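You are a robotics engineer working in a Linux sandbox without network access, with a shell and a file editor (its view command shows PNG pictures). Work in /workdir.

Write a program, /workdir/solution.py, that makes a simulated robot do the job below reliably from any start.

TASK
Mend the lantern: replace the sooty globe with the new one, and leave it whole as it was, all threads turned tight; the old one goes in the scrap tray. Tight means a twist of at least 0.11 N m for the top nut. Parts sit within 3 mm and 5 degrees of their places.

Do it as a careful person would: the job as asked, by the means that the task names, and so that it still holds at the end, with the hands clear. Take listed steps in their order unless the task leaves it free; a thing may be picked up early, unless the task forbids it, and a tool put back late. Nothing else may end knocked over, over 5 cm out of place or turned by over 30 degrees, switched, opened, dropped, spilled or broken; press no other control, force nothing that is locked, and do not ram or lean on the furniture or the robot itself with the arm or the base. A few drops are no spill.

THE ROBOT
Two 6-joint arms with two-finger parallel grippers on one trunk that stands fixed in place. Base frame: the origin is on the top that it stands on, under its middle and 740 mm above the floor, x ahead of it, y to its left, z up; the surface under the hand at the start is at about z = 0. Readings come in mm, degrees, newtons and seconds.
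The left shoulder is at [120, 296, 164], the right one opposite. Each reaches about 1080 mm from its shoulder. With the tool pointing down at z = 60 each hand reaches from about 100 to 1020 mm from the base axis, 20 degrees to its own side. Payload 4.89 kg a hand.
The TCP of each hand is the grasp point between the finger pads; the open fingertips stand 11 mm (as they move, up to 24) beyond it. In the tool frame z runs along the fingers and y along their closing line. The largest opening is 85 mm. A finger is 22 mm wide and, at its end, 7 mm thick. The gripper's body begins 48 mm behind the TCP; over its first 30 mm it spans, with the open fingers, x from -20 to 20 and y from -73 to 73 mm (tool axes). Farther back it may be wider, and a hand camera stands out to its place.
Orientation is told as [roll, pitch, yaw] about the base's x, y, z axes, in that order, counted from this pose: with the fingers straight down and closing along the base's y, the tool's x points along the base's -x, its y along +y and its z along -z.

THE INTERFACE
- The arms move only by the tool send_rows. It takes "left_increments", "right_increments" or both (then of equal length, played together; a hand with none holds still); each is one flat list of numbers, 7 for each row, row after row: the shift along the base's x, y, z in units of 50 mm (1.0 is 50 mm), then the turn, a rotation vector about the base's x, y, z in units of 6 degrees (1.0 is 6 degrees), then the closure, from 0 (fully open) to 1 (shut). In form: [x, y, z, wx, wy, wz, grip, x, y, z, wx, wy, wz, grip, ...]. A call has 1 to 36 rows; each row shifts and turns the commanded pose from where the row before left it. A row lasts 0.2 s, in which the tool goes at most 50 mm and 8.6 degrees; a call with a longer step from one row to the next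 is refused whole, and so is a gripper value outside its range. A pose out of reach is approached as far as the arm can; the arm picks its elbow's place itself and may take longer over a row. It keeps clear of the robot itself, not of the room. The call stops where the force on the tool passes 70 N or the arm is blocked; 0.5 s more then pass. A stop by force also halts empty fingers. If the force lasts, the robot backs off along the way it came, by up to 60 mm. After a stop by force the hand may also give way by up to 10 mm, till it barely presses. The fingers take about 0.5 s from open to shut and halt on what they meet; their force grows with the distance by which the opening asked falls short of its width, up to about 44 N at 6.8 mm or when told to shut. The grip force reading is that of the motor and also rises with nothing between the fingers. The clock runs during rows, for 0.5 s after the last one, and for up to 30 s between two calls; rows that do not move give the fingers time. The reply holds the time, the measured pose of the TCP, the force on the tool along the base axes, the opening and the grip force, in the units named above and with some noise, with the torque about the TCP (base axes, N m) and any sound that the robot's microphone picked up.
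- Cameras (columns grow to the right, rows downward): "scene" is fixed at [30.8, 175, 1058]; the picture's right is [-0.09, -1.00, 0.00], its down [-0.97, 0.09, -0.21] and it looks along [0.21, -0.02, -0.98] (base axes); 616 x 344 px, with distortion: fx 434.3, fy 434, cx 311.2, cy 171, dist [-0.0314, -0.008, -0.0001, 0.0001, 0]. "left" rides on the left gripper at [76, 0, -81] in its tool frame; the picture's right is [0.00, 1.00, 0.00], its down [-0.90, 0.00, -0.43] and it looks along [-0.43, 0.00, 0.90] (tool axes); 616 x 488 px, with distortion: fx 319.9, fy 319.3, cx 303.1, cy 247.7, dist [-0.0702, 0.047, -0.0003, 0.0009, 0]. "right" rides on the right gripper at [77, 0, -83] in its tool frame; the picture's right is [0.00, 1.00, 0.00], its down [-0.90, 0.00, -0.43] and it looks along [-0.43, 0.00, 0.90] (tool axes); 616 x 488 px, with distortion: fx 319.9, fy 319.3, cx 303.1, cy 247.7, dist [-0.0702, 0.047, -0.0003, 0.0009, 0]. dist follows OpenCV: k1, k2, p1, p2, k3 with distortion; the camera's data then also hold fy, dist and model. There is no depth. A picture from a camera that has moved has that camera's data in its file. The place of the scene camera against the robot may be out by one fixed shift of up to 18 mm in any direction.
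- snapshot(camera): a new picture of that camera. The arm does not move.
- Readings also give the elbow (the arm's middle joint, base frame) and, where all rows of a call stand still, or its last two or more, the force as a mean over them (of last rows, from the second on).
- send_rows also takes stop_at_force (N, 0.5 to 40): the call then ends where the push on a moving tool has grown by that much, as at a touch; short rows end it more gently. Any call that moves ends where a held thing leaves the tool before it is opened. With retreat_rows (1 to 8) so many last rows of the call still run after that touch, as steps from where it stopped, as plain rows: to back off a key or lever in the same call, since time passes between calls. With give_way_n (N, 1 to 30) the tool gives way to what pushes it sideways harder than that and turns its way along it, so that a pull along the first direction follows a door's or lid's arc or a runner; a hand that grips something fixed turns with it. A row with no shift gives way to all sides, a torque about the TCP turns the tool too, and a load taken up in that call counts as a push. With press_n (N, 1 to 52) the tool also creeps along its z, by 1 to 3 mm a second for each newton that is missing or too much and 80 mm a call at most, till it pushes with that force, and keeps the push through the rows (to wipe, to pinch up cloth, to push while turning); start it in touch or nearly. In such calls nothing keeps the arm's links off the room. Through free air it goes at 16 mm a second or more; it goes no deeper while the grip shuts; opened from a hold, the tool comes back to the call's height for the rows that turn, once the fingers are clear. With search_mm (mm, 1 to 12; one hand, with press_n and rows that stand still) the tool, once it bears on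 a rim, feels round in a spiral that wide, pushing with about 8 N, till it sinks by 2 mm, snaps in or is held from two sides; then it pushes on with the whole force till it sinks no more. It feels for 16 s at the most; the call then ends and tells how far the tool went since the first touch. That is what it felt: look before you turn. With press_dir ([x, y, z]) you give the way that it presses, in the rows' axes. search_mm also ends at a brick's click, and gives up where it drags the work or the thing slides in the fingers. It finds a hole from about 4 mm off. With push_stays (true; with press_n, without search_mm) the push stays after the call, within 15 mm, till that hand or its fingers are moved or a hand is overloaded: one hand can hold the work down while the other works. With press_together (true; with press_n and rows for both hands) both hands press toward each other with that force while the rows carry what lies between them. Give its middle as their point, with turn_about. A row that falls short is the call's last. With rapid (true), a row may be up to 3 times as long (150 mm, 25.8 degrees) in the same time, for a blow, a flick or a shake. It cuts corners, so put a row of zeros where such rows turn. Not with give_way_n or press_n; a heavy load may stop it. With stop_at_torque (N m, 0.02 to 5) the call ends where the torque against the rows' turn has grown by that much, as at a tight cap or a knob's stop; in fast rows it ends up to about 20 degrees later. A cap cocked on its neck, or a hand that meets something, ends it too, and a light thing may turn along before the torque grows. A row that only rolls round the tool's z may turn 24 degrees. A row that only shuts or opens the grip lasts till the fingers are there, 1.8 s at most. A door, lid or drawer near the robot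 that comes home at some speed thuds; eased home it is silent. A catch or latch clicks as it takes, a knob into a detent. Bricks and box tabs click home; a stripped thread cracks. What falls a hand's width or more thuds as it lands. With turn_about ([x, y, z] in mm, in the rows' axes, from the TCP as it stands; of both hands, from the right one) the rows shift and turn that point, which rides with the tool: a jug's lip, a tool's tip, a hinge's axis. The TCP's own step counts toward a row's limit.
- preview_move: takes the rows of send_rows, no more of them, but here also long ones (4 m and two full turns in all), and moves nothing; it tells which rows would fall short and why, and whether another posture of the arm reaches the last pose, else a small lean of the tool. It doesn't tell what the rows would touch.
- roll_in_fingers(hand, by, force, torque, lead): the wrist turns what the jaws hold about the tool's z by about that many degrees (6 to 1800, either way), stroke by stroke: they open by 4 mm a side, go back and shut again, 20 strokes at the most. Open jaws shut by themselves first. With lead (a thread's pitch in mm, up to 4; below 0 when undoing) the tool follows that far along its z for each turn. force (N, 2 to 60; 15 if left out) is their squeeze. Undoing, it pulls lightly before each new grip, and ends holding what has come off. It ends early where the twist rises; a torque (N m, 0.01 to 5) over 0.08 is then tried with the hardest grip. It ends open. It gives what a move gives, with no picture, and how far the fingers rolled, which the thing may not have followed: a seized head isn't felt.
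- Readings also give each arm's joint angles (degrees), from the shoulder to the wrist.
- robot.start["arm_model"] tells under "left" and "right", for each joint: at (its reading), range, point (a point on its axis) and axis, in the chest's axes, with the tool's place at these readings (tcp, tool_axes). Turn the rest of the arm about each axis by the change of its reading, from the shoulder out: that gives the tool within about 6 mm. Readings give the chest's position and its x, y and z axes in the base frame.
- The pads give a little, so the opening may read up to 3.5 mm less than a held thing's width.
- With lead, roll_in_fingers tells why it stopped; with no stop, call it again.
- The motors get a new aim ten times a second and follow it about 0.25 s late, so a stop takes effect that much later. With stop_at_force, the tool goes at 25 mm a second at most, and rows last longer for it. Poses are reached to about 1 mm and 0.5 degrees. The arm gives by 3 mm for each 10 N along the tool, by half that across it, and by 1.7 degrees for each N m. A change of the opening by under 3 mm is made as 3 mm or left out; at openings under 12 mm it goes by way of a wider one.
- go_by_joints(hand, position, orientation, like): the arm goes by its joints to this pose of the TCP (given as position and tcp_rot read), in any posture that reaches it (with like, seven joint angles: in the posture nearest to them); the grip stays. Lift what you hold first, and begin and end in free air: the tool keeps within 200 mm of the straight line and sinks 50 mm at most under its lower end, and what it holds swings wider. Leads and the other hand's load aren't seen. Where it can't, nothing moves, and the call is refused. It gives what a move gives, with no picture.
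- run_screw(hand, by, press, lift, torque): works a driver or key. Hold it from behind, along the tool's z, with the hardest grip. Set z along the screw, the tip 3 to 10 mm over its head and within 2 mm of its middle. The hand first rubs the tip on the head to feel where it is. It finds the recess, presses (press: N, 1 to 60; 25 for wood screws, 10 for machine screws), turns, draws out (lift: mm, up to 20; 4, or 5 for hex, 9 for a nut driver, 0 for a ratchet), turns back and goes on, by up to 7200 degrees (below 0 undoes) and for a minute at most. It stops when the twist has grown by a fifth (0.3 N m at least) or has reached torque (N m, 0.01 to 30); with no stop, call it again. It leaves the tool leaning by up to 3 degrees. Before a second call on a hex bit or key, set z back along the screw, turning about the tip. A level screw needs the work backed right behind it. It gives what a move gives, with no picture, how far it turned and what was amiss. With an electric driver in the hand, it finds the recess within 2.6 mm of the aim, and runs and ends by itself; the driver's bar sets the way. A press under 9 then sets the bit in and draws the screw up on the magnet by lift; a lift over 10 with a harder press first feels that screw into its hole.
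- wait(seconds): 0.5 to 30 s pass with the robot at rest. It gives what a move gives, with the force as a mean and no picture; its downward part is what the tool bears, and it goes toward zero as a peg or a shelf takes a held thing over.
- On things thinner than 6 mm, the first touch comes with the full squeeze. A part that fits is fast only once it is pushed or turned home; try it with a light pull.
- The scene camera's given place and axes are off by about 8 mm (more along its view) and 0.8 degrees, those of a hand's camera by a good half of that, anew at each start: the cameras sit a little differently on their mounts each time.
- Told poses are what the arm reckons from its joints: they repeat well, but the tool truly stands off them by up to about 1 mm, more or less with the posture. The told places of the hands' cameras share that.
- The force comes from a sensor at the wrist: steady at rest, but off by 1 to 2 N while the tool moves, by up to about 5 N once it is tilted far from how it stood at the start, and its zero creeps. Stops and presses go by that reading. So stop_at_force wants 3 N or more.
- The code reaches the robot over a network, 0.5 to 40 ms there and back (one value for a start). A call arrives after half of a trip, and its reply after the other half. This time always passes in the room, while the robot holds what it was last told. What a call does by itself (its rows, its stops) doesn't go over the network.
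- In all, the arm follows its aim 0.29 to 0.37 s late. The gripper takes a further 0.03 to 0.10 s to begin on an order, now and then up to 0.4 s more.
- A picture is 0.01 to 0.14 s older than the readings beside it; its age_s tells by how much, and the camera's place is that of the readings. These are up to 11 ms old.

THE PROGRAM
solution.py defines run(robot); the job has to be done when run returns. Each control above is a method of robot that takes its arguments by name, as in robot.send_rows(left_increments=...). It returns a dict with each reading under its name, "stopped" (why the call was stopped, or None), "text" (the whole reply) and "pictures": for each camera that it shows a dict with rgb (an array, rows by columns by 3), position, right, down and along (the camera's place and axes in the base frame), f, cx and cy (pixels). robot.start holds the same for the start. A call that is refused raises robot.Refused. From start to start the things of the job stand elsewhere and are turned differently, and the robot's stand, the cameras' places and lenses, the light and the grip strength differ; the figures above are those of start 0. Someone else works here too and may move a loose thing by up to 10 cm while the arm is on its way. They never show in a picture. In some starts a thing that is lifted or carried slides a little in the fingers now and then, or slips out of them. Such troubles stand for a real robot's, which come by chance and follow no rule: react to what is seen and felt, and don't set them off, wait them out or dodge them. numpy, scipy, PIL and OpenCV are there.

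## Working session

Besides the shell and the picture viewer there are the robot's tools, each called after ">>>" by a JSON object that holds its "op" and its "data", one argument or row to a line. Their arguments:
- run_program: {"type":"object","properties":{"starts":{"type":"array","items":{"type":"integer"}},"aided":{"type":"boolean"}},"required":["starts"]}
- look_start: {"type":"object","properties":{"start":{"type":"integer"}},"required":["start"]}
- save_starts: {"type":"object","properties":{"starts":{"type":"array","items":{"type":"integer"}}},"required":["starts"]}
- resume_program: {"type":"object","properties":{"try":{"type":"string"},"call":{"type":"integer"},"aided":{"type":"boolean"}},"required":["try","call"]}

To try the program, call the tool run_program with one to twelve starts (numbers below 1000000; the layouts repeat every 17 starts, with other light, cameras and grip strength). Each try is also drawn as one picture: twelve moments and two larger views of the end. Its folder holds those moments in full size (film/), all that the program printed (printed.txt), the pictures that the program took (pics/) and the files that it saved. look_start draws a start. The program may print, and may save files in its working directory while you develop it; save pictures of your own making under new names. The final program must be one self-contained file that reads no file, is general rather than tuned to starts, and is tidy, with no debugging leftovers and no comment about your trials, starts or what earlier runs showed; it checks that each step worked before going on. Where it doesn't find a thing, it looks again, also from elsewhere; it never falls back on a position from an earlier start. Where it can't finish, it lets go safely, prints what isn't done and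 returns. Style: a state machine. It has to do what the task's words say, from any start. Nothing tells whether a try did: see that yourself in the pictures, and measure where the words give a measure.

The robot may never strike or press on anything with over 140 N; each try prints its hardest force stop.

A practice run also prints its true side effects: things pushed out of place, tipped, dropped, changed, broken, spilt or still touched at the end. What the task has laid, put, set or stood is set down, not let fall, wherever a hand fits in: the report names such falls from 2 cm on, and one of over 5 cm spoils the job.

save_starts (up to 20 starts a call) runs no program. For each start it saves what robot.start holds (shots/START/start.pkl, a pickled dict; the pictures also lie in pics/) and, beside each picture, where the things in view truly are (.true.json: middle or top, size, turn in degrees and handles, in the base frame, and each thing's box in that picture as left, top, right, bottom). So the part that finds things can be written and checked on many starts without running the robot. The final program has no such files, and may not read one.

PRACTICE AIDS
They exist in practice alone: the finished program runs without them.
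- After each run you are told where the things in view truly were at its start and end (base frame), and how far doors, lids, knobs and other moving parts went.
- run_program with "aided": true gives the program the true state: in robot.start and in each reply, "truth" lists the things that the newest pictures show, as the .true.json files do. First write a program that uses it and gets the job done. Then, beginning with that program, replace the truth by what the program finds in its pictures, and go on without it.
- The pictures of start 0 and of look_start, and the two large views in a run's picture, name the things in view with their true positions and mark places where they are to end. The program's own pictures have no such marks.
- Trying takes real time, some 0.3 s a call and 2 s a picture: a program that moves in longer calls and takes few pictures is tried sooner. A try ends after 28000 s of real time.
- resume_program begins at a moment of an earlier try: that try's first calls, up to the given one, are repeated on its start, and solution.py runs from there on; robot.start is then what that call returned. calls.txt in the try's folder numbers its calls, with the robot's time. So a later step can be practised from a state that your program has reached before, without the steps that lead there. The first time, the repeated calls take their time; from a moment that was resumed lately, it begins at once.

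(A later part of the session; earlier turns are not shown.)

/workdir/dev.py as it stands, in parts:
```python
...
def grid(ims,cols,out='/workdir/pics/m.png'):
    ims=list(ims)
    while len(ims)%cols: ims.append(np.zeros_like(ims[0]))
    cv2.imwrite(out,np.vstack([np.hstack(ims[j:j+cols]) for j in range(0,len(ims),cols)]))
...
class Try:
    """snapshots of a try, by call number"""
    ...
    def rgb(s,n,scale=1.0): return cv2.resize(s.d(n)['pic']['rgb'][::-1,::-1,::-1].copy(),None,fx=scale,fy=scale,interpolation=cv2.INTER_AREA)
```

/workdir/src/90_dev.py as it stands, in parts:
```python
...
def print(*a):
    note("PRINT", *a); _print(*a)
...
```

>>> {"op": "run_program", "data": {
  "starts": [1,12,13,14],
  "aided": true
}}

```text
start 1: the program ran to its end; ended at 915 s after 581 calls; force stops 0; side effects: lantern hood was dropped, not set down; lantern globe was dropped, not set down; lantern nut was dropped, not set down; picture: runs/018_start1/film.png
truly, at the start (base frame, mm): lantern tank middle [205.0, 12.0, 97.0], turned -112.0 degrees; new globe middle [341.0, -254.0, 35.0], turned -153.0 degrees; lantern hood middle [205.0, 12.0, 165.0], turned -112.0 degrees; top nut middle [205.0, 12.0, 194.0], turned -112.0 degrees; sooty globe middle [205.0, 12.0, 119.0], turned -112.0 degrees; scrap tray top [230.0, 300.0, 4.0], turned -90.0 degrees; lantern leaflet middle [582.0, 356.0, 133.0], turned -91.0 degrees
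truly, at the end (base frame, mm): lantern tank middle [206.0, 12.0, 97.0], turned -111.0 degrees; new globe middle [206.0, 10.0, 119.0], turned -141.0 degrees; lantern hood middle [172.0, 213.0, 34.0], turned -131.0 degrees; top nut middle [274.0, 40.0, 10.0], turned 16.0 degrees; sooty globe middle [229.0, 298.0, 39.0], turned 176.0 degrees; scrap tray top [230.0, 300.0, 4.0], turned -90.0 degrees; lantern leaflet middle [582.0, 356.0, 133.0], turned -91.0 degrees; scrap tray middle [230.0, 300.0, 13.0], turned -90.0 degrees
DROP top nut high [370. -50. 214.] 15
plan: the part has slipped out of the left hand
DROP hood high [ 330. -110.  229.] 27
plan: the part has slipped out of the left hand
DROP sooty globe high [445.   5. 197.] 35
plan: the part has slipped out of the left hand
DROP new globe lantern [210.  19. 276.] 0
plan: the part has slipped out of the left hand
DROP new globe lantern [216.  32. 276.] 0
plan: the part has slipped out of the left hand
DROP hood lantern [203.  38. 248.] 0
plan: the part has slipped out of the left hand
survey: not found: scrap tray
survey: not found: scrap tray
survey: not found: scrap tray
survey: not found: scrap tray
survey: not found: scrap tray
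survey: not found: scrap tray
Not done: the hood is not in its place; the top nut is not in its place; the top nut is not known to be tight.
582 calls 1385 s

start 12: the program ran to its end; ended at 681 s after 512 calls; force stops 0; side effects: none; picture: runs/018_start12/film.png
truly, at the start (base frame, mm): lantern tank middle [206.0, 155.0, 97.0], turned -168.0 degrees; new globe middle [181.0, -94.0, 35.0], turned 16.0 degrees; lantern hood middle [206.0, 155.0, 165.0], turned -168.0 degrees; top nut middle [206.0, 155.0, 194.0], turned -168.0 degrees; scrap tray top [445.0, 403.0, 4.0], turned -135.0 degrees; scrap tray middle [445.0, 403.0, 13.0], turned -135.0 degrees
truly, at the end (base frame, mm): lantern tank middle [206.0, 154.0, 97.0], turned -167.0 degrees; new globe middle [278.0, 23.0, 29.0], turned 121.0 degrees; lantern hood middle [356.0, 143.0, 20.0], turned -159.0 degrees; top nut middle [523.0, -42.0, 10.0], turned -37.0 degrees; sooty globe middle [447.0, 404.0, 39.0], turned -145.0 degrees; scrap tray top [445.0, 403.0, 4.0], turned -135.0 degrees; scrap tray middle [445.0, 403.0, 13.0], turned -135.0 degrees
plan: the part has slipped out of the left hand
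DROP hood side [370. 125. 130.] 0
plan: the part has slipped out of the left hand
DROP sooty globe side [390. -75. 158.] 0
plan: the part has slipped out of the left hand
DROP new globe lantern [195. 180. 276.] 0
plan: the part has slipped out of the left hand
DROP new globe side [340. -20. 158.] 0
plan: the part has slipped out of the left hand
park: the left hand falls short
recover: the left hand falls short
recover: the left hand falls short
recover: the left hand falls short
recover: the left hand falls short
recover: the left hand falls short
recover: the left hand falls short
recover: the left hand falls short
recover: the left hand falls short
recover: the left hand falls short
recover: the left hand falls short
recover: the left hand falls short
recover: the left hand falls short
recover: the left hand falls short
recover: the left hand falls short
recover: the left hand falls short
recover: the left hand falls short
recover: the left hand falls short
recover: the left hand falls short
recover: the left hand falls short
recover: the left hand falls short
recover: the left hand falls short
recover: the left hand falls short
recover: the left hand falls short
recover: the left hand falls short
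recover: the left hand falls short
give_up: the left hand falls short
Not done: the new globe is not in its place; the hood is not in its place; the top nut is not in its place; the top nut is not known to be tight.
513 calls 1065 s

start 13: the program ran to its end; ended at 1884 s after 1721 calls; force stops 0; side effects: none; picture: runs/018_start13/film.png
truly, at the start (base frame, mm): lantern tank middle [287.0, 135.0, 97.0], turned -73.0 degrees; new globe middle [49.0, 114.0, 35.0], turned -126.0 degrees; lantern hood middle [287.0, 135.0, 165.0], turned -73.0 degrees; top nut middle [287.0, 135.0, 194.0], turned -73.0 degrees; sooty globe middle [287.0, 135.0, 119.0], turned -73.0 degrees; scrap tray top [445.0, 403.0, 4.0], turned -135.0 degrees; lantern leaflet middle [679.0, 149.0, 133.0], turned -134.0 degrees
truly, at the end (base frame, mm): lantern tank middle [287.0, 135.0, 97.0], turned -72.0 degrees; new globe middle [287.0, 135.0, 119.0], turned 120.0 degrees; lantern hood middle [288.0, 135.0, 165.0], turned -75.0 degrees; sooty globe middle [448.0, 403.0, 39.0], turned 100.0 degrees; scrap tray top [446.0, 403.0, 4.0], turned -135.0 degrees; scrap tray middle [446.0, 403.0, 13.0], turned -135.0 degrees
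DROP top nut side [190. -10. 117.] 0
plan: the part has slipped out of the left hand
DROP hood lantern [289. 151. 248.] 0
plan: the part has slipped out of the left hand
DROP sooty globe side [320. -30. 158.] 75
plan: the part has slipped out of the left hand
scrap: the part has slipped out of the left hand
plan: the part has slipped out of the left hand
DROP new globe side [375. -65. 158.] 0
plan: the part has slipped out of the left hand
seek: the new globe is nowhere to be seen
DROP hood side [305. -80. 130.] 0
plan: the part has slipped out of the left hand
DROP top nut lantern [265. 162. 235.] 0
plan: the part has slipped out of the left hand
seek: the top nut is nowhere to be seen
seek: the top nut is nowhere to be seen
seek: the top nut is nowhere to be seen
seek: the top nut is nowhere to be seen
seek: the top nut is nowhere to be seen
seek: the top nut is nowhere to be seen
Not done: the top nut is not in its place; the top nut is not known to be tight.
1722 calls 2541 s

start 14: the program ran to its end; ended at 954 s after 697 calls; force stops 0; side effects: lantern hood was dropped, not set down; lantern globe was dropped, not set down; picture: runs/018_start14/film.png
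truly, at the start (base frame, mm): lantern tank middle [207.0, 47.0, 97.0], turned -109.0 degrees; new globe middle [295.0, -127.0, 35.0], turned 3.0 degrees; lantern hood middle [207.0, 47.0, 165.0], turned -109.0 degrees; top nut middle [207.0, 47.0, 194.0], turned -109.0 degrees; scrap tray top [280.0, 350.0, 4.0], turned -90.0 degrees; lantern leaflet middle [562.0, 404.0, 133.0], turned -91.0 degrees
truly, at the end (base frame, mm): lantern tank middle [207.0, 46.0, 97.0], turned -109.0 degrees; lantern hood middle [207.0, 45.0, 165.0], turned -123.0 degrees; top nut middle [380.0, 30.0, 10.0], turned -25.0 degrees; sooty globe middle [276.0, 353.0, 39.0], turned -87.0 degrees; lantern leaflet middle [562.0, 404.0, 133.0], turned -91.0 degrees; scrap tray middle [280.0, 350.0, 13.0], turned -90.0 degrees
DROP top nut side [380.  30. 117.] 75
plan: the part has slipped out of the left hand
DROP hood side [345. 150. 130.] 0
plan: the part has slipped out of the left hand
DROP sooty globe high [475.  60. 183.] 19
plan: the part has slipped out of the left hand
DROP new globe high [ 160. -105.  258.] 38
plan: the part has slipped out of the left hand
DROP new globe high [ 160. -105.  195.] 25
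plan: the part has slipped out of the left hand
DROP hood high [375.  80. 231.] 24
plan: the part has slipped out of the left hand
DROP top nut side [345. 150. 117.] 0
plan: the part has slipped out of the left hand
Not done: the top nut is not in its place; the top nut is not known to be tight.
698 calls 1435 s
```

```bash
cd /workdir && n=$(grep -B3 "PRINT park" runs/018_start12/log.txt | grep -o '^[0-9]*' | head -1); echo $n; python lg.py 018_start12 $((n-45)) $((n+6)) 230 | grep -v "examine v1\|/tr \|circle" | tail -42
```

```text
482
 * examine v4 1 29 [259.76 -71.05 29.3 ] d [-0.18 0.05 0. ] lean [-48.63 75.73] sup 0.97
 * examine v4 1 29 [259.75 -71.02 28.66] d [-0.19 0.08 -0.64] lean [-48.5 75.62] sup 0.95
 * examine v4 1 29 [259.76 -71.05 29.3 ] d [-0.21 0.09 0. ] lean [-48.62 75.73] sup 0.97
 * examine v4 1 29 [259.75 -71.02 28.66] d [-0.21 0.12 -0.64] lean [-48.51 75.62] sup 0.96
 * examine v4 1 29 [319.41 -32.73 29.3 ] d [-0.19 0.08 0. ] lean [ 48.63 -75.73] sup 0.97
 * examine v4 1 29 [319.42 -32.72 28.82] d [-0.18 0.09 -0.48] lean [ 48.69 -75.87] sup 0.96
 * examine v4 1 29 [259.76 -71.05 29.3 ] d [-0.2 0.1 0. ] lean [-48.63 75.73] sup 0.97
 * examine v4 1 29 [259.75 -71.02 28.66] d [-0.21 0.13 -0.64] lean [-48.5 75.62] sup 0.96
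 * examine v4 1 29 [319.41 -32.72 29.3 ] d [-0.22 0.11 0. ] lean [ 48.63 -75.73] sup 0.97
 * examine v4 1 29 [319.41 -32.72 28.82] d [-0.21 0.12 -0.48] lean [ 48.69 -75.87] sup 0.96
 * examine v4 1 29 [319.41 -32.72 29.3 ] d [-0.19 0.08 0. ] lean [ 48.63 -75.73] sup 0.97
 * examine v4 1 29 [319.42 -32.72 28.82] d [-0.19 0.08 -0.48] lean [ 48.69 -75.87] sup 0.96
 * EXAMINED new globe Where.TABLE [289.21 -52.14 29.3 ] 90.00 [0.84 0.54 0. ] 0.97 [-5.97 5.75 6.01 -0.16 0.54 -0.26]
 * choose -0.00 [-0. 0. 0.] room 40.00
468 629.0 take/close_in/go l x23 [293.6,-50.0,82.4] [0.2,0.0,0.3] F[0.4,-0.7,0.6] T0.0 g85.2/0.0
469 take..close_in SNAP 
 * follow v1 1 29 [259.83 -71.41 29.3 ] d [ 0.08 -0.36 0. ] lean [-48.63 75.73] sup 0.72
470 630.2 take/close_in/go l x2 [293.6,-50.0,82.5] [0.2,0.0,0.2] F[0.5,-0.9,0.6] T0.01 g85.2/0.1
471 634.0 take/close_in/feel l x16 {saf: 3.5} [293.8,-50.4,25.9] [0.2,0.0,0.2] F[0.3,-0.5,0.3] T0.0 g85.2/0.0
472 635.1 take/close_in/settle l x2 [293.8,-50.5,25.9] [0.2,0.0,0.2] F[0.1,-0.7,0.5] T0.0 g85.2/0.1
473 636.2 take/close_in/settle l x2 [293.7,-49.4,27.0] [0.2,0.0,0.2] F[0.6,-0.5,0.2] T0.0 g85.2/0.0
474 638.3 take/clasp/grip l x2 [293.6,-49.5,27.5] [0.1,0.0,0.3] F[0.2,-0.2,0.1] T-0.01 g55.9/19.4
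475 take../draw_clear/feel l x5 {saf: 4.5} [293.6,-49.4,38.9] [0.1,-0.1,0.3] F[0.0,0.0,-1.4] T-0.02 g55.9/19.1
476 take..past_load SNAP new[278,-49,40]y89t90
 * look_past_load v1 1 29 [256.47 -71.79 28.85] d [ -3.36 -0.48 -11.79] lean [-49.79 75.83] sup 0.08
477 park/choose/can_reach PREVIEW left hand would fall short: row 8,9,10 (row 8: the arm would meet the other arm; short by 4.0 mm and 5.0 degrees; another posture of the arm reaches the last pose)
 * choose 43.63 [ 58.23 -14.48 0. ] room 40.00
480 park..past_load SNAP new[271,-6,64]y135t43
 * look_past_load v1 1 29 [274.59 -21.99 33.85] d [-1.05 0.19 -6.81] lean [-29.07 6.85] sup 0.07
481 646.7 park/set_down/go l x3 [280.6,-0.9,59.3] [43.0,-47.3,24.1] F[0.2,-1.4,-3.6] T0.17 g55.9/19.5
482 648.3 park/set_down/feel l x22 {saf: 3.5} [280.5,-0.6,55.9] [43.0,-47.3,24.0] F[1.1,-0.9,-2.6] T0.26 g55.9/19.1 STOP 5 force on
483 park../let_go/grip l x2 [280.5,-0.6,55.9] [43.0,-47.3,24.1] F[1.2,-1.3,-2.9] T0.27 g85.2/0.0
484 650.4 park/set_down/go l x7 [280.1,-2.9,56.9] [43.0,-47.3,24.1] F[0.6,-1.2,-3.8] T0.22 g85.2/0.0
 * PRINT park: the left hand falls short
485 651.3 recover/go l x3 [280.1,-2.8,56.9] [43.0,-47.3,24.0] F[0.9,-1.2,-3.4] T0.24 g85.2/0.1
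 * PRINT recover: the left hand falls short
486 652.2 recover/go l x3 [280.1,-2.8,56.9] [43.0,-47.3,24.1] F[0.9,-1.1,-3.6] T0.23 g85.2/0.0
 * PRINT recover: the left hand falls short
487 653.1 recover/go l x3 [280.1,-2.8,56.9] [43.0,-47.3,24.1] F[0.6,-1.0,-3.5] T0.19 g85.2/0.1
 * PRINT recover: the left hand falls short
488 653.9 recover/go l x3 [280.1,-2.8,56.9] [43.0,-47.3,24.0] F[1.0,-1.6,-3.8] T0.26 g85.2/0.1
 * PRINT recover: the left hand falls short
```

View /workdir/runs/018_start12/film.png

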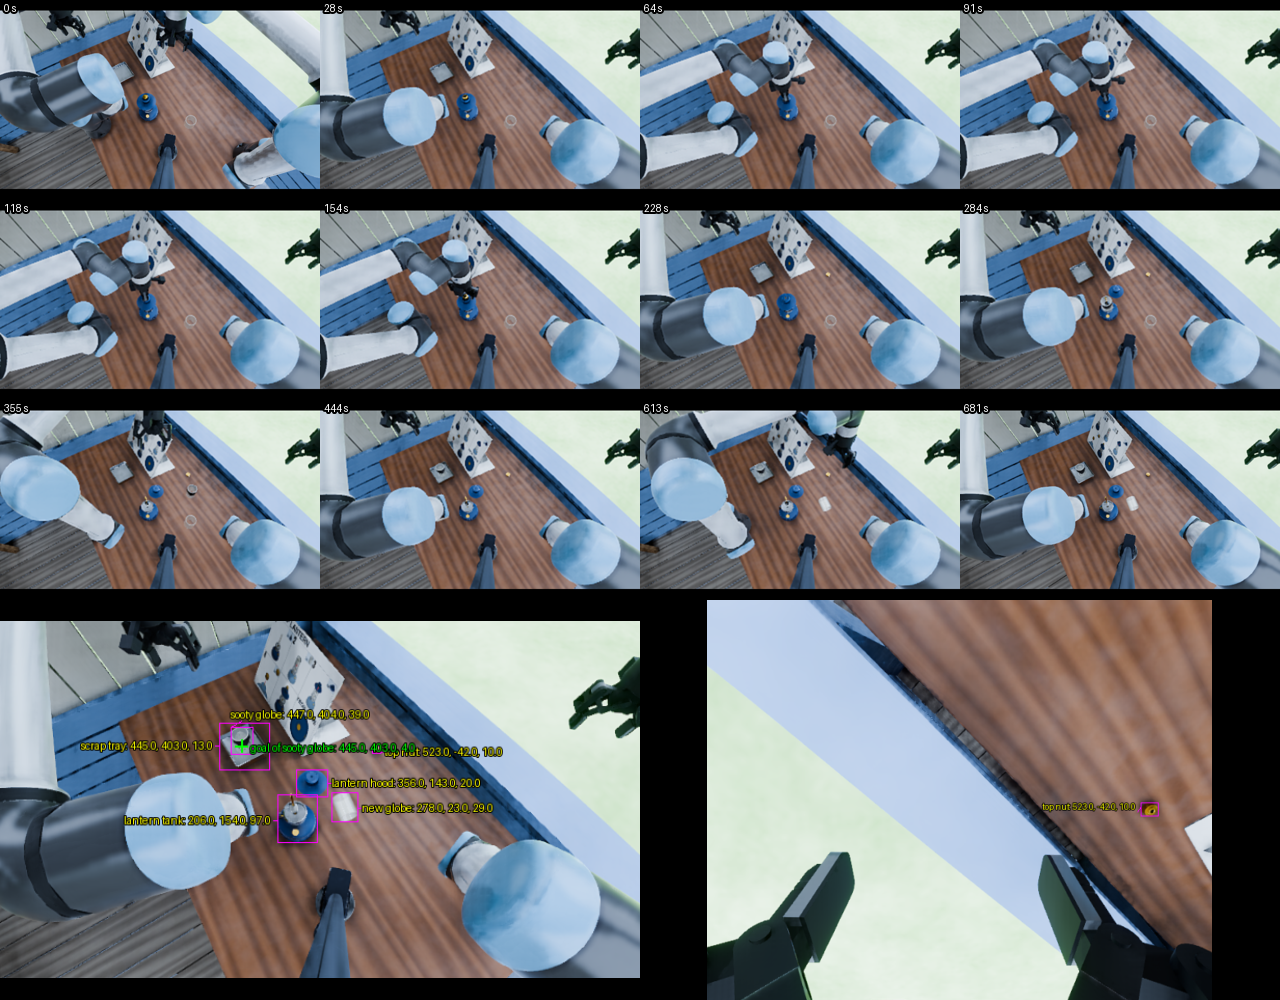

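```bash
cd /workdir && grep -n "^46[0-9] \|^47[0-6] \|choose" runs/018_start12/log.txt | tail -22 | cut -c1-250 | sed 's/tank\[[^]]*\]y-*[0-9]*t0//; s/hood\[[^]]*\]y-*[0-9]*t0//' | cut -c1-220; cat dev.py
```

```text
557:      * choose -42.64 [0. 0. 0.] room 40.00
575:      * choose -42.72 [0. 0. 0.] room 40.00
576:      * choose -42.72 [0. 0. 0.] room 40.00
599:460 616.0 seek/find_at/examine/circle/travel/go/move l x9  [289.4, -52.2, 148.8] [-0.1, -0.1, -49.1] F[0.6, 0.3, 0.7] T-0.01 g85.2/0.2 
600:461 617.0 seek/find_at/examine/circle/go/move l x2  [289.4, -52.2, 149.0] [-0.1, -0.2, -49.1] F[0.6, 0.3, 0.4] T-0.01 g85.2/0.0 
601:462 seek/find_at/examine/circle/look SNAP left  new[290.0, -50.0, 29.0]y122t90  nut[523.0, -42.0, 10.0]y-37t180 soo[447.0, 404.0, 39.0]y-145t0
602:463 619.1 seek/find_at/examine/circle/go/move l x7  [289.5, -52.3, 148.8] [0.0, -0.2, 71.1] F[0.2, -0.1, 0.3] T-0.01 g85.2/0.1 
603:464 seek/find_at/examine/circle/look SNAP left  new[290.0, -50.0, 29.0]y122t90  nut[523.0, -42.0, 10.0]y-37t180 soo[447.0, 404.0, 39.0]y-145t0
604:465 622.3 seek/find_at/examine/circle/go/move l x12  [289.4, -52.4, 148.5] [-0.1, -0.3, -169.3] F[-0.1, -0.3, 0.3] T-0.01 g85.2/0.2 
605:466 seek/find_at/examine/circle/look SNAP left  new[290.0, -50.0, 29.0]y122t90  nut[523.0, -42.0, 10.0]y-37t180 soo[447.0, 404.0, 39.0]y-145t0
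623:      * choose -0.00 [-0.  0.  0.] room 40.00
624:468 629.0 take/close_in/go/move l x23  [293.6, -50.0, 82.4] [0.2, 0.0, 0.3] F[0.4, -0.7, 0.6] T0.0 g85.2/0.0 
625:469 take/close_in/look SNAP left  new[290.0, -50.0, 29.0]y122t90  nut[523.0, -42.0, 10.0]y-37t180 soo[447.0, 404.0, 39.0]y-145t0
627:470 630.2 take/close_in/go/move l x2  [293.6, -50.0, 82.5] [0.2, 0.0, 0.2] F[0.5, -0.9, 0.6] T0.01 g85.2/0.1 
628:471 634.0 take/close_in/feel/move l x16 {'stop_at_force': 3.5} [293.8, -50.4, 25.9] [0.2, 0.0, 0.2] F[0.3, -0.5, 0.3] T0.0 g85.2/0.0 
629:472 635.1 take/close_in/settle/move l x2  [293.8, -50.5, 25.9] [0.2, 0.0, 0.2] F[0.1, -0.7, 0.5] T0.0 g85.2/0.1 
630:473 636.2 take/close_in/settle/move l x2  [293.7, -49.4, 27.0] [0.2, 0.0, 0.2] F[0.6, -0.5, 0.2] T0.0 g85.2/0.0 
631:474 638.3 take/clasp/grip/move l x2  [293.6, -49.5, 27.5] [0.1, 0.0, 0.3] F[0.2, -0.2, 0.1] T-0.01 g55.9/19.4 
632:475 640.0 take/lift/draw_clear/feel/move l x5 {'stop_at_force': 4.5} [293.6, -49.4, 38.9] [0.1, -0.1, 0.3] F[0.0, 0.0, -1.4] T-0.02 g55.9/19.1 
633:476 take/lift/look_past_load/look SNAP left  new[278.0, -49.0, 40.0]y89t90  nut[523.0, -42.0, 10.0]y-37t180 soo[447.0, 404.0, 39.0]y-145t0
635:477 park/choose/can_reach PREVIEW left hand would fall short: row 8, 9, 10 (row 8: the arm would meet the other arm; short by 4.0 mm and 5.0 degrees; another posture of the arm reaches the last pose)
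636:      * choose 43.63 [ 58.23 -14.48   0.  ] room 40.00
import glob,pickle,json,numpy as np,cv2
for f in sorted(glob.glob('/workdir/src/[1-4]*.py')): exec(compile(open(f).read(),f,'exec'))
def rpy(r,p,y): return Rotation.from_euler('xyz',[r,p,y],degrees=True).as_matrix()@TOOL_DOWN
def mkview(d,mount): return View(d['pic'],mount,(np.array(d['pos']),rpy(*d['rot']),d['gap']))
def tru(d,name):
    t=[t for t in d['truth'] or [] if t['name']==name and 'centre' in t]
    return np.array(t[0]['centre']) if t else None
COL=dict(gleam=(0,128,255),blue=(0,255,255),unblue=(255,0,255),gold=(0,0,255),glass=(0,255,0),rim=(0,255,0),hole=(255,255,255),crease=(255,255,0))
def draw(view,bodies,size=420,pad=20):
    es=[e for b in bodies for e in outline(b,view)]
    if not es: return np.zeros((size,size,3),np.uint8)
    px=np.vstack([e[2] for e in es]); c=(px.min(0)+px.max(0))/2; w=(px.max(0)-px.min(0)).max()/2+pad; s=size/(2*w)
    M=np.array([[-s,0,size/2+s*c[0]],[0,-s,size/2+s*c[1]]])
    im=cv2.warpAffine(np.clip(view.rgb*(0.6+0.4*view.clear[...,None]),0,255).astype(np.uint8)[:,:,::-1],M,(size,size),flags=cv2.INTER_CUBIC)
    for kind,loc,p,n,sc in es:
        o=find_edges(view,kind,p,n,sc,2)
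        for q,oo in zip(p,o):
            q=M@[q[0],q[1],1]; good=np.isfinite(oo) and abs(oo)<1
            cv2.circle(im,(int(q[0]*16),int(q[1]*16)),16 if good else 32,COL[kind] if good else (0,0,0),-1 if good else 1,cv2.LINE_AA,4)
    return im
def grid(ims,cols,out='/workdir/pics/m.png'):
    ims=list(ims)
    while len(ims)%cols: ims.append(np.zeros_like(ims[0]))
    cv2.imwrite(out,np.vstack([np.hstack(ims[j:j+cols]) for j in range(0,len(ims),cols)]))
WHOLE=[(TANK,0),(SOOTY_GLOBE,84),(HOOD,145),(NUT,184)]
np.set_printoptions(precision=2,suppress=True,linewidth=200)
import os,re
class Try:
    """snapshots of a try, by call number"""
    def __init__(s,name):
        s.dir=glob.glob(f'/workdir/runs/{name}*')[0]; s.log=pickle.load(open(s.dir+'/log.pkl','rb'))
        files=sorted([f for f in glob.glob(s.dir+'/pics/*.png') if not os.path.basename(f).startswith('000')],key=lambda f:int(os.path.basename(f).split('_')[0]))
        s.snaps={}; last=dict(s.log[0][2]); i=0
        s.who={int(l.split()[0]):l.split()[1] for l in open(s.dir+'/log.txt') if ' SNAP ' in l}
        for n,(name,k,r) in enumerate(s.log):
            if isinstance(r,str): continue
            if name=='snapshot':
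                c=k['camera']
                if i<len(files):
                    assert c in files[i],(n,files[i])
                    s.snaps[n]=dict(file=files[i],cam=c,pic=r['pictures'][c],truth=r.get('truth'),pos=last[c+'_position'],rot=last[c+'_tcp_rot'],gap=last[c+'_finger_gap'])
                i+=1
            elif name!='preview_move': last.update(r)
    def d(s,n):
        d=s.snaps[n]
        if 'rgb' not in d['pic']: d['pic']['rgb']=cv2.imread(d['file'])[:,:,::-1].copy()
        return d
    def view(s,n,mount=None): return mkview(s.d(n),np.zeros(6) if mount is None else mount)
    def rgb(s,n,scale=1.0): return cv2.resize(s.d(n)['pic']['rgb'][::-1,::-1,::-1].copy(),None,fx=scale,fy=scale,interpolation=cv2.INTER_AREA)
```

```bash
cd /workdir && grep -n "PRINT\|EXAMINED" runs/018_start13/log.txt | cut -c1-170; grep -o "^[0-9]* \|nut\[[^]]*\]y-*[0-9]*t[0-9]*" runs/018_start13/log.txt | awk '/^[0-9]/{n=$1} /nut/{if($0!=p)print n,$0; p=$0}' | tail -5; grep "sound\|heard" runs/018_start13/log.txt | cut -c1-260 | tail -5
```

```text
49:      * EXAMINED lantern Where.TABLE [286.5  135.48  97.  ] 0.00 [0. 0. 1.] 0.88 [-1.87 -0.65  1.02 -0.08  0.12  0.04]
101:      * PRINT DROP top nut side [190. -10. 117.] 0
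103:      * PRINT plan: the part has slipped out of the left hand
158:      * EXAMINED top nut Where.TABLE [189.39  -9.6   10.  ] 0.00 [0. 0. 1.] 0.90 [-1.87 -0.65  1.02 -0.08  0.12  0.04]
180:      * PRINT DROP hood lantern [289. 151. 248.] 0
182:      * PRINT plan: the part has slipped out of the left hand
246:      * EXAMINED hood Where.TABLE [290.62 380.32  19.5 ] 0.00 [0. 0. 1.] 0.98 [-1.87 -0.65  1.02 -0.08  0.12  0.04]
267:      * PRINT DROP sooty globe side [320. -30. 158.] 75
269:      * PRINT plan: the part has slipped out of the left hand
368:      * EXAMINED sooty globe Where.TABLE [194.94  37.24  28.26] 88.90 [ 0.81 -0.59  0.02] 0.81 [-1.87 -0.65  1.02 -0.08  0.12  0.04]
427:      * EXAMINED sooty globe Where.TABLE [345.93 -30.45  34.1 ] 0.00 [0. 0. 1.] 1.00 [-1.87 -0.65  1.02 -0.08  0.12  0.04]
445:      * PRINT scrap: the part has slipped out of the left hand
496:      * EXAMINED sooty globe Where.TABLE [353.92 -21.98  34.1 ] 0.00 [0. 0. 1.] 1.00 [-1.87 -0.65  1.02 -0.08  0.12  0.04]
547:      * PRINT plan: the part has slipped out of the left hand
619:      * EXAMINED new globe Where.TABLE [ 69.16 175.32  29.3 ] 90.00 [-0.49  0.87  0.  ] 0.99 [-1.87 -0.65  1.02 -0.08  0.12  0.04]
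689:      * EXAMINED lantern Where.TABLE [288.68 134.77  97.  ] 0.00 [0. 0. 1.] 0.85 [-0.85 -2.76 -3.71  0.19 -0.45  0.32]
725:      * EXAMINED new globe Where.TABLE [343.16 -42.56  34.1 ] 0.00 [0. 0. 1.] 0.94 [-0.85 -2.76 -3.71  0.19 -0.45  0.32]
756:      * PRINT DROP new globe side [375. -65. 158.] 0
758:      * PRINT plan: the part has slipped out of the left hand
820:      * EXAMINED new globe Where.TABLE [ 387.88 -128.19   29.3 ] 90.00 [-0.21  0.98  0.  ] 0.92 [-1.87 -0.65  1.02 -0.08  0.12  0.04]
1069:      * PRINT seek: the new globe is nowhere to be seen
1164:      * EXAMINED new globe Where.TABLE [350.18 -30.53  34.1 ] 0.00 [0. 0. 1.] 0.98 [-1.87 -0.65  1.02 -0.08  0.12  0.04]
1259:      * PRINT DROP hood side [305. -80. 130.] 0
1261:      * PRINT plan: the part has slipped out of the left hand
1301:      * EXAMINED hood Where.TABLE [305.22 -81.22  19.5 ] 0.00 [0. 0. 1.] 0.97 [-1.87 -0.65  1.02 -0.08  0.12  0.04]
1354:      * PRINT DROP top nut lantern [265. 162. 235.] 0
1356:      * PRINT plan: the part has slipped out of the left hand
1461:      * PRINT seek: the top nut is nowhere to be seen
1562:      * PRINT seek: the top nut is nowhere to be seen
1729:      * PRINT seek: the top nut is nowhere to be seen
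1896:      * PRINT seek: the top nut is nowhere to be seen
2062:      * PRINT seek: the top nut is nowhere to be seen
2228:      * PRINT seek: the top nut is nowhere to be seen
2230:      * PRINT Not done: the top nut is not in its place; the top nut is not known to be tight.
76 nut[287.0, 135.0, 209.0]y166t0
85 nut[190.0, -10.0, 10.0]y138t0
281 nut[199.0, -13.0, 10.0]y121t0
901 nut[198.0, -13.0, 22.0]y121t1
910 nut[226.0, 439.0, 13.0]y-156t90
130 250.8 plan/move l x2  [288.7, 150.5, 247.3] [0.0, 0.2, -27.2] F[-0.2, -0.3, 0.4] T0.01 g85.3/0.1 heard: thud
209 358.5 plan/move l x2  [319.8, -29.7, 158.2] [-0.1, -74.9, -45.0] F[3.2, -2.0, 5.0] T-0.06 g85.3/0.1 heard: thud
391 610.3 plan/travel/go/move l x25  [144.0, 33.6, 139.6] [0.0, 0.0, -67.7] F[-0.1, 0.5, 1.0] T0.04 g50.4/0.0 stopped in row 12 (left hand): the held thing left the tool; the commanded pose is now the measured oneheard: thud
833 1185.7 plan/move l x2  [304.2, -79.9, 129.2] [0.0, 0.2, -50.0] F[-0.3, 0.3, 0.7] T-0.01 g85.3/0.0 heard: thud
905 1284.8 plan/move l x2  [264.8, 162.8, 234.8] [0.0, -0.2, 122.8] F[-1.1, 0.9, 1.4] T0.01 g85.3/0.1 heard: thud
```

View /workdir/runs/018_start13/film.png

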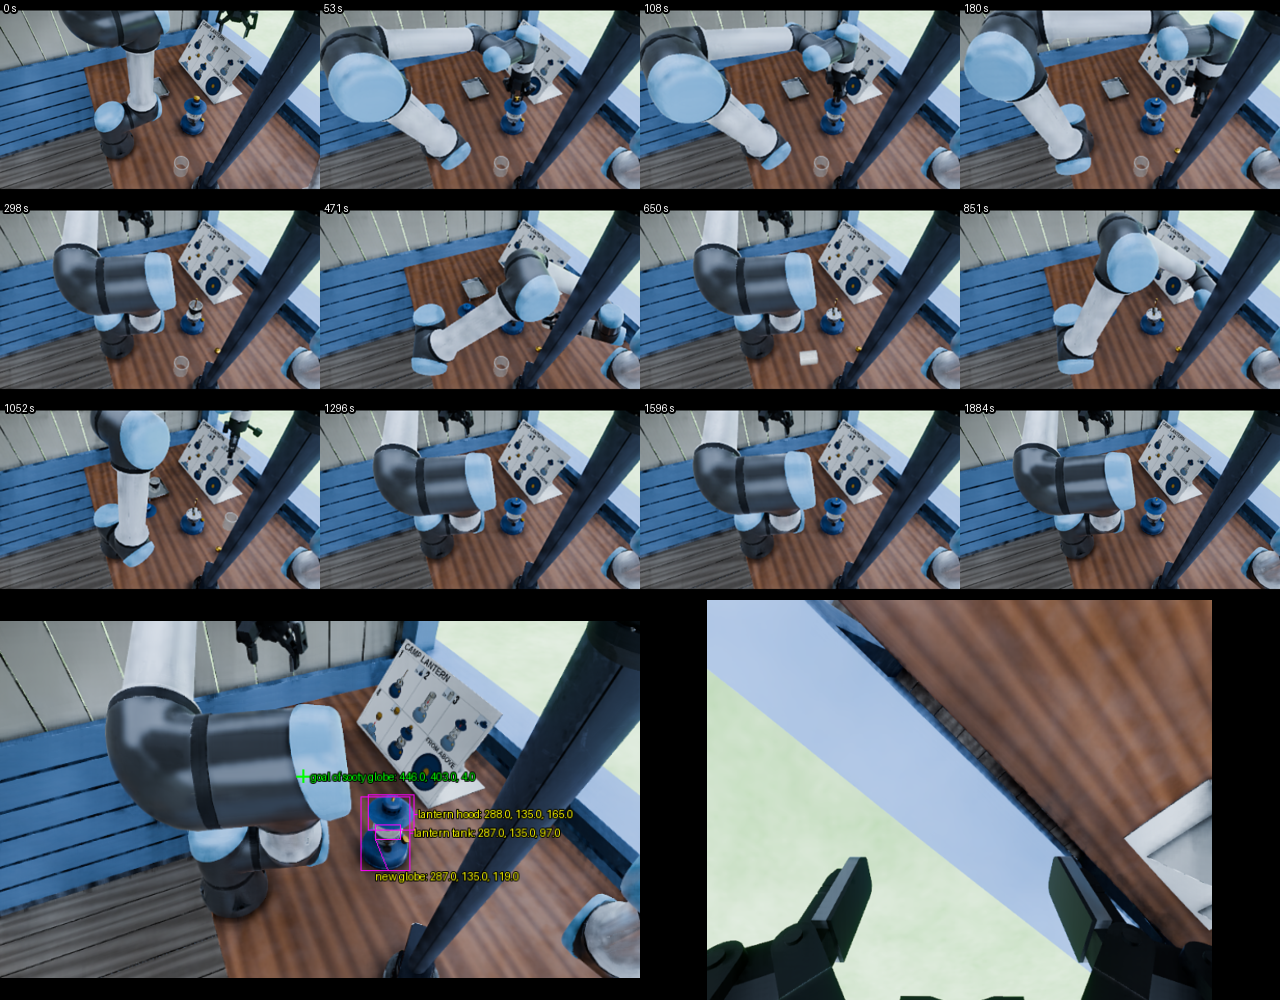

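```bash
cd /workdir && sed -n 820,1069p runs/018_start13/log.txt | grep -v "fit examine v1\|travel/\|PREVIEW\|circle/go" | sed 's/tank\[[^]]*\]y-*[0-9]*t0//; s/hood\[[^]]*\]y-*[0-9]*t0//; s/nut\[[^]]*\]y-*[0-9]*t0//; s/soo\[[^]]*\]y-*[0-9]*t0//; s/tray\[[^]]*\]y-*[0-9]*t0//;s/ \+/ /g' | cut -c1-170 | head -75
```

```text
 * EXAMINED new globe Where.TABLE [ 387.88 -128.19 29.3 ] 90.00 [-0.21 0.98 0. ] 0.92 [-1.87 -0.65 1.02 -0.08 0.12 0.04]
 * choose -77.74 [ 3.19 -14.66 0. ] room 40.00
574 take/close_in/look SNAP left new[389.0, -128.0, 29.0]y-168t90 
 * fit follow v1 1 29 [ 394.95 -162.83 29.3 ] d [-0.36 -0.45 0. ] lean [-87.95 -19.11] sup 0.75
575 851.7 take/close_in/go/move l x2 [372.2, -126.8, 83.9] [14.7, 0.4, -77.7] F[-0.2, 0.9, 1.1] T-0.03 g85.3/0.1 
576 855.4 take/close_in/feel/move l x15 {'stop_at_force': 3.5} [386.6, -124.1, 32.0] [14.7, 0.4, -77.7] F[-0.3, 0.4, 1.6] T0.01 g85.3/0.0 
577 856.5 take/close_in/settle/move l x2 [386.5, -124.1, 32.0] [14.7, 0.4, -77.7] F[-0.5, 0.5, 1.2] T-0.01 g85.3/0.1 
578 857.6 take/close_in/settle/move l x2 [386.5, -124.2, 31.0] [14.7, 0.4, -77.7] F[-0.6, 0.8, 1.1] T-0.01 g85.3/0.1 
579 859.7 take/clasp/grip/move l x2 [386.4, -124.2, 31.2] [14.7, 0.4, -77.7] F[-0.8, 0.6, 1.4] T-0.03 g57.7/24.8 
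580 861.4 take/lift/draw_clear/feel/move l x5 {'stop_at_force': 4.5} [386.3, -123.9, 42.8] [14.7, 0.4, -77.7] F[-0.3, 0.4, 0.0] T-0.03 g57.7/24.4 
581 take/lift/look_past_load/look SNAP left new[388.0, -128.0, 40.0]y-168t90 
 * fit look_past_load v1 1 29 [ 394.93 -162.92 39.15] d [ 0.08 -0.38 -1.75] lean [-88.05 -19.28] sup 0.83
 * choose -101.51 [ 78.44 -15.71 0. ] room 40.00
584 park/set_down/look_past_load/look SNAP left new[356.0, -21.0, 67.0]y109t170 
 * fit look_past_load v1 1 29 [353.74 -27.19 31.6 ] d [-0.28 -0.32 -0.23] lean [-9.43 1.64] sup 0.76
585 868.8 park/set_down/go/move l x3 [356.0, -22.4, 55.8] [-4.2, 80.1, -105.4] F[-2.2, -4.3, 0.4] T-0.18 g57.7/24.0 
586 871.6 park/set_down/feel/move l x22 {'stop_at_force': 3.5} [356.0, -22.5, 44.3] [-4.1, 80.2, -105.3] F[-1.3, -4.1, 1.2] T-0.04 g57.7/24.5 stopped in row 11 (left hand
587 872.9 park/set_down/release/let_go/grip/move l x2 [356.0, -22.5, 44.2] [-4.1, 80.2, -105.3] F[-1.8, -4.0, 0.6] T-0.12 g85.3/0.0 
588 875.0 park/set_down/go/move l x7 [345.6, -75.5, 53.9] [-4.1, 80.2, -105.3] F[-2.1, -3.7, 0.4] T-0.18 g85.3/0.1 
 * choose -41.51 [0. 0. 0.] room 40.00
 * choose -41.51 [0. 0. 0.] room 40.00
594 seek/find_at/overlook/look SNAP left new[351.0, -31.0, 35.0]y105t180 
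598 seek/find_at/examine/circle/look SNAP left new[351.0, -31.0, 35.0]y105t180 
600 seek/find_at/examine/circle/look SNAP left new[351.0, -31.0, 35.0]y105t180 
602 seek/find_at/examine/circle/look SNAP left new[351.0, -31.0, 35.0]y105t180 
 * fit examine v4 1 29 [535.4 35.46 6.5 ] d [ 8.14 3.78 -22.8 ] lean [-61.22 -64.04] sup 0.36
 * fit examine v4 1 29 [535.39 35.45 6.52] d [ 7.9 3.63 -22.78] lean [-61.22 -64.02] sup 0.36
 * fit examine v4 1 29 [484.15 84.42 8.43] d [ 8.52 4.15 -20.87] lean [63.24 66.16] sup 0.36
 * fit examine v4 1 29 [535.39 35.45 6.51] d [ 8.26 3.85 -22.79] lean [-61.23 -64.02] sup 0.36
 * fit examine v4 1 29 [535.4 35.45 6.52] d [ 8.06 3.72 -22.78] lean [-61.22 -64.03] sup 0.36
 * fit examine v4 1 29 [535.4 35.45 6.49] d [ 7.94 3.64 -22.81] lean [-61.24 -64.04] sup 0.36
606 seek/look_round/look SNAP right new[351.0, -31.0, 35.0]y105t180 
610 seek/look_round/look SNAP left new[351.0, -31.0, 35.0]y105t180 
613 seek/look_round/look SNAP left new[351.0, -31.0, 35.0]y105t180 
617 seek/look_round/look SNAP right new[351.0, -31.0, 35.0]y105t180 
 * choose -41.87 [0. 0. 0.] room 40.00
 * choose -41.87 [0. 0. 0.] room 40.00
623 seek/find_at/overlook/look SNAP left new[351.0, -31.0, 35.0]y105t180 
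627 seek/find_at/examine/circle/look SNAP left new[351.0, -31.0, 35.0]y105t180 
629 seek/find_at/examine/circle/look SNAP left new[351.0, -31.0, 35.0]y105t180 
631 seek/find_at/examine/circle/look SNAP left new[351.0, -31.0, 35.0]y105t180 
 * fit examine v4 1 29 [535.52 35.35 7.82] d [ 7.61 3.69 -21.48] lean [-61.15 -63.82] sup 0.35
 * fit examine v4 1 29 [484.33 84.36 10.07] d [ 7.87 3.97 -19.23] lean [63.47 66.25] sup 0.35
 * fit examine v4 1 29 [535.52 35.35 7.82] d [ 7.76 3.78 -21.48] lean [-61.14 -63.83] sup 0.35
 * fit examine v4 1 29 [535.51 35.34 7.83] d [ 7.63 3.69 -21.47] lean [-61.16 -63.81] sup 0.35
 * fit examine v4 1 29 [484.33 84.36 10. ] d [ 8.02 4.04 -19.3 ] lean [63.45 66.25] sup 0.35
 * fit examine v4 1 29 [484.33 84.36 10.05] d [ 8.02 4.06 -19.25] lean [63.46 66.26] sup 0.35
 * choose 0.83 [0. 0. 0.] room 32.01
 * choose 15.83 [0. 0. 0.] room 40.00
636 seek/find_at/overlook/look SNAP left new[351.0, -31.0, 35.0]y105t180 
640 seek/find_at/examine/circle/look SNAP left new[351.0, -31.0, 35.0]y105t180 
642 seek/find_at/examine/circle/look SNAP left new[351.0, -31.0, 35.0]y105t180 
644 seek/find_at/examine/circle/look SNAP left new[351.0, -31.0, 35.0]y105t180 
 * fit examine v4 1 29 [515.75 394.15 17.28] d [ -0.26 0.31 -12.02] lean [-61.33 -59.28] sup 0.33
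 * fit examine v4 1 29 [466.61 444.88 23.01] d [ 1.6 1.76 -6.29] lean [68.07 65.95] sup 0.32
 * fit examine v4 1 29 [515.75 394.15 17.24] d [ -0.14 0.4 -12.06] lean [-61.32 -59.28] sup 0.33
 * fit examine v4 1 29 [475.36 474.16 29.3 ] d [0.38 1.69 0. ] lean [ 63.37 -63.91] sup 0.36
 * fit examine v4 1 29 [471.99 477.23 7.92] d [ -3. 4.76 -21.38] lean [ 60.59 -58.74] sup 0.53
 * fit examine v4 1 29 [475.31 474.17 29.3 ] d [0.38 1.44 0. ] lean [ 63.44 -63.84] sup 0.38
 * fit examine v4 1 29 [472. 477.23 7.93] d [ -2.93 4.5 -21.37] lean [ 60.59 -58.76] sup 0.53
 * fit examine v4 1 29 [466.61 444.89 23.06] d [ 1.52 1.7 -6.24] lean [68.04 65.93] sup 0.32
 * choose -76.77 [0. 0. 0.] room -24.08
 * choose -76.77 [0. 0. 0.] room -24.08
650 seek/find_at/overlook/look SNAP left new[351.0, -31.0, 35.0]y105t180 
654 seek/look_round/look SNAP right new[351.0, -31.0, 35.0]y105t180 
658 seek/look_round/look SNAP left new[351.0, -31.0, 35.0]y105t180 
661 seek/look_round/look SNAP left new[351.0, -31.0, 35.0]y105t180 
665 seek/look_round/look SNAP right new[351.0, -31.0, 35.0]y105t180 
 * choose 70.43 [0. 0. 0.] room 36.44
 * choose 25.43 [0. 0. 0.] room 40.00
671 seek/find_at/overlook/look SNAP left new[351.0, -31.0, 35.0]y105t180 
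675 seek/find_at/examine/circle/look SNAP left new[351.0, -31.0, 35.0]y105t180 
677 seek/find_at/examine/circle/look SNAP left new[351.0, -31.0, 35.0]y105t180 
679 seek/find_at/examine/circle/look SNAP left new[351.0, -31.0, 35.0]y105t180 
 * fit examine v4 1 29 [515.26 435.32 29.3 ] d [-0.71 1.12 0. ] lean [ 63.57 -63.7 ] sup 0.35
```

```bash
cd /workdir && grep -o "^[0-9]* \|new\[[^]]*\]y-*[0-9]*t[0-9]*" runs/018_start13/log.txt | awk '/^[0-9]/{n=$1} /new/{if($0!=p)print n,$0; p=$0}' | head -20; python - <<'EOF'
from dev import *
t=Try('018_start13')
ims=[]
for n in t.snaps:
    if n in (574,581,584): ims.append(t.rgb(n,1.0))
c=[n for n in t.snaps if 500<n<520 and 'circle' in t.who[n]]
print(c)
ims.append(t.rgb(c[0]))
grid(ims,2)
EOF
```

```text
4 new[49.0, 114.0, 35.0]y-126t0
388 new[48.0, 113.0, 47.0]y-125t0
397 new[69.0, 175.0, 29.0]y-151t90
466 new[69.0, 176.0, 40.0]y-150t90
471 new[336.0, -25.0, 71.0]y-90t35
491 new[342.0, -42.0, 35.0]y-88t0
521 new[414.0, -28.0, 35.0]y-88t0
535 new[414.0, -29.0, 47.0]y-89t0
544 new[389.0, -128.0, 29.0]y-168t90
581 new[388.0, -128.0, 40.0]y-168t90
584 new[356.0, -21.0, 67.0]y109t170
594 new[351.0, -31.0, 35.0]y105t180
765 new[350.0, -31.0, 35.0]y105t180
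769 new[288.0, 135.0, 241.0]y120t180
775 new[287.0, 135.0, 119.0]y120t180
[508, 510, 512]
```

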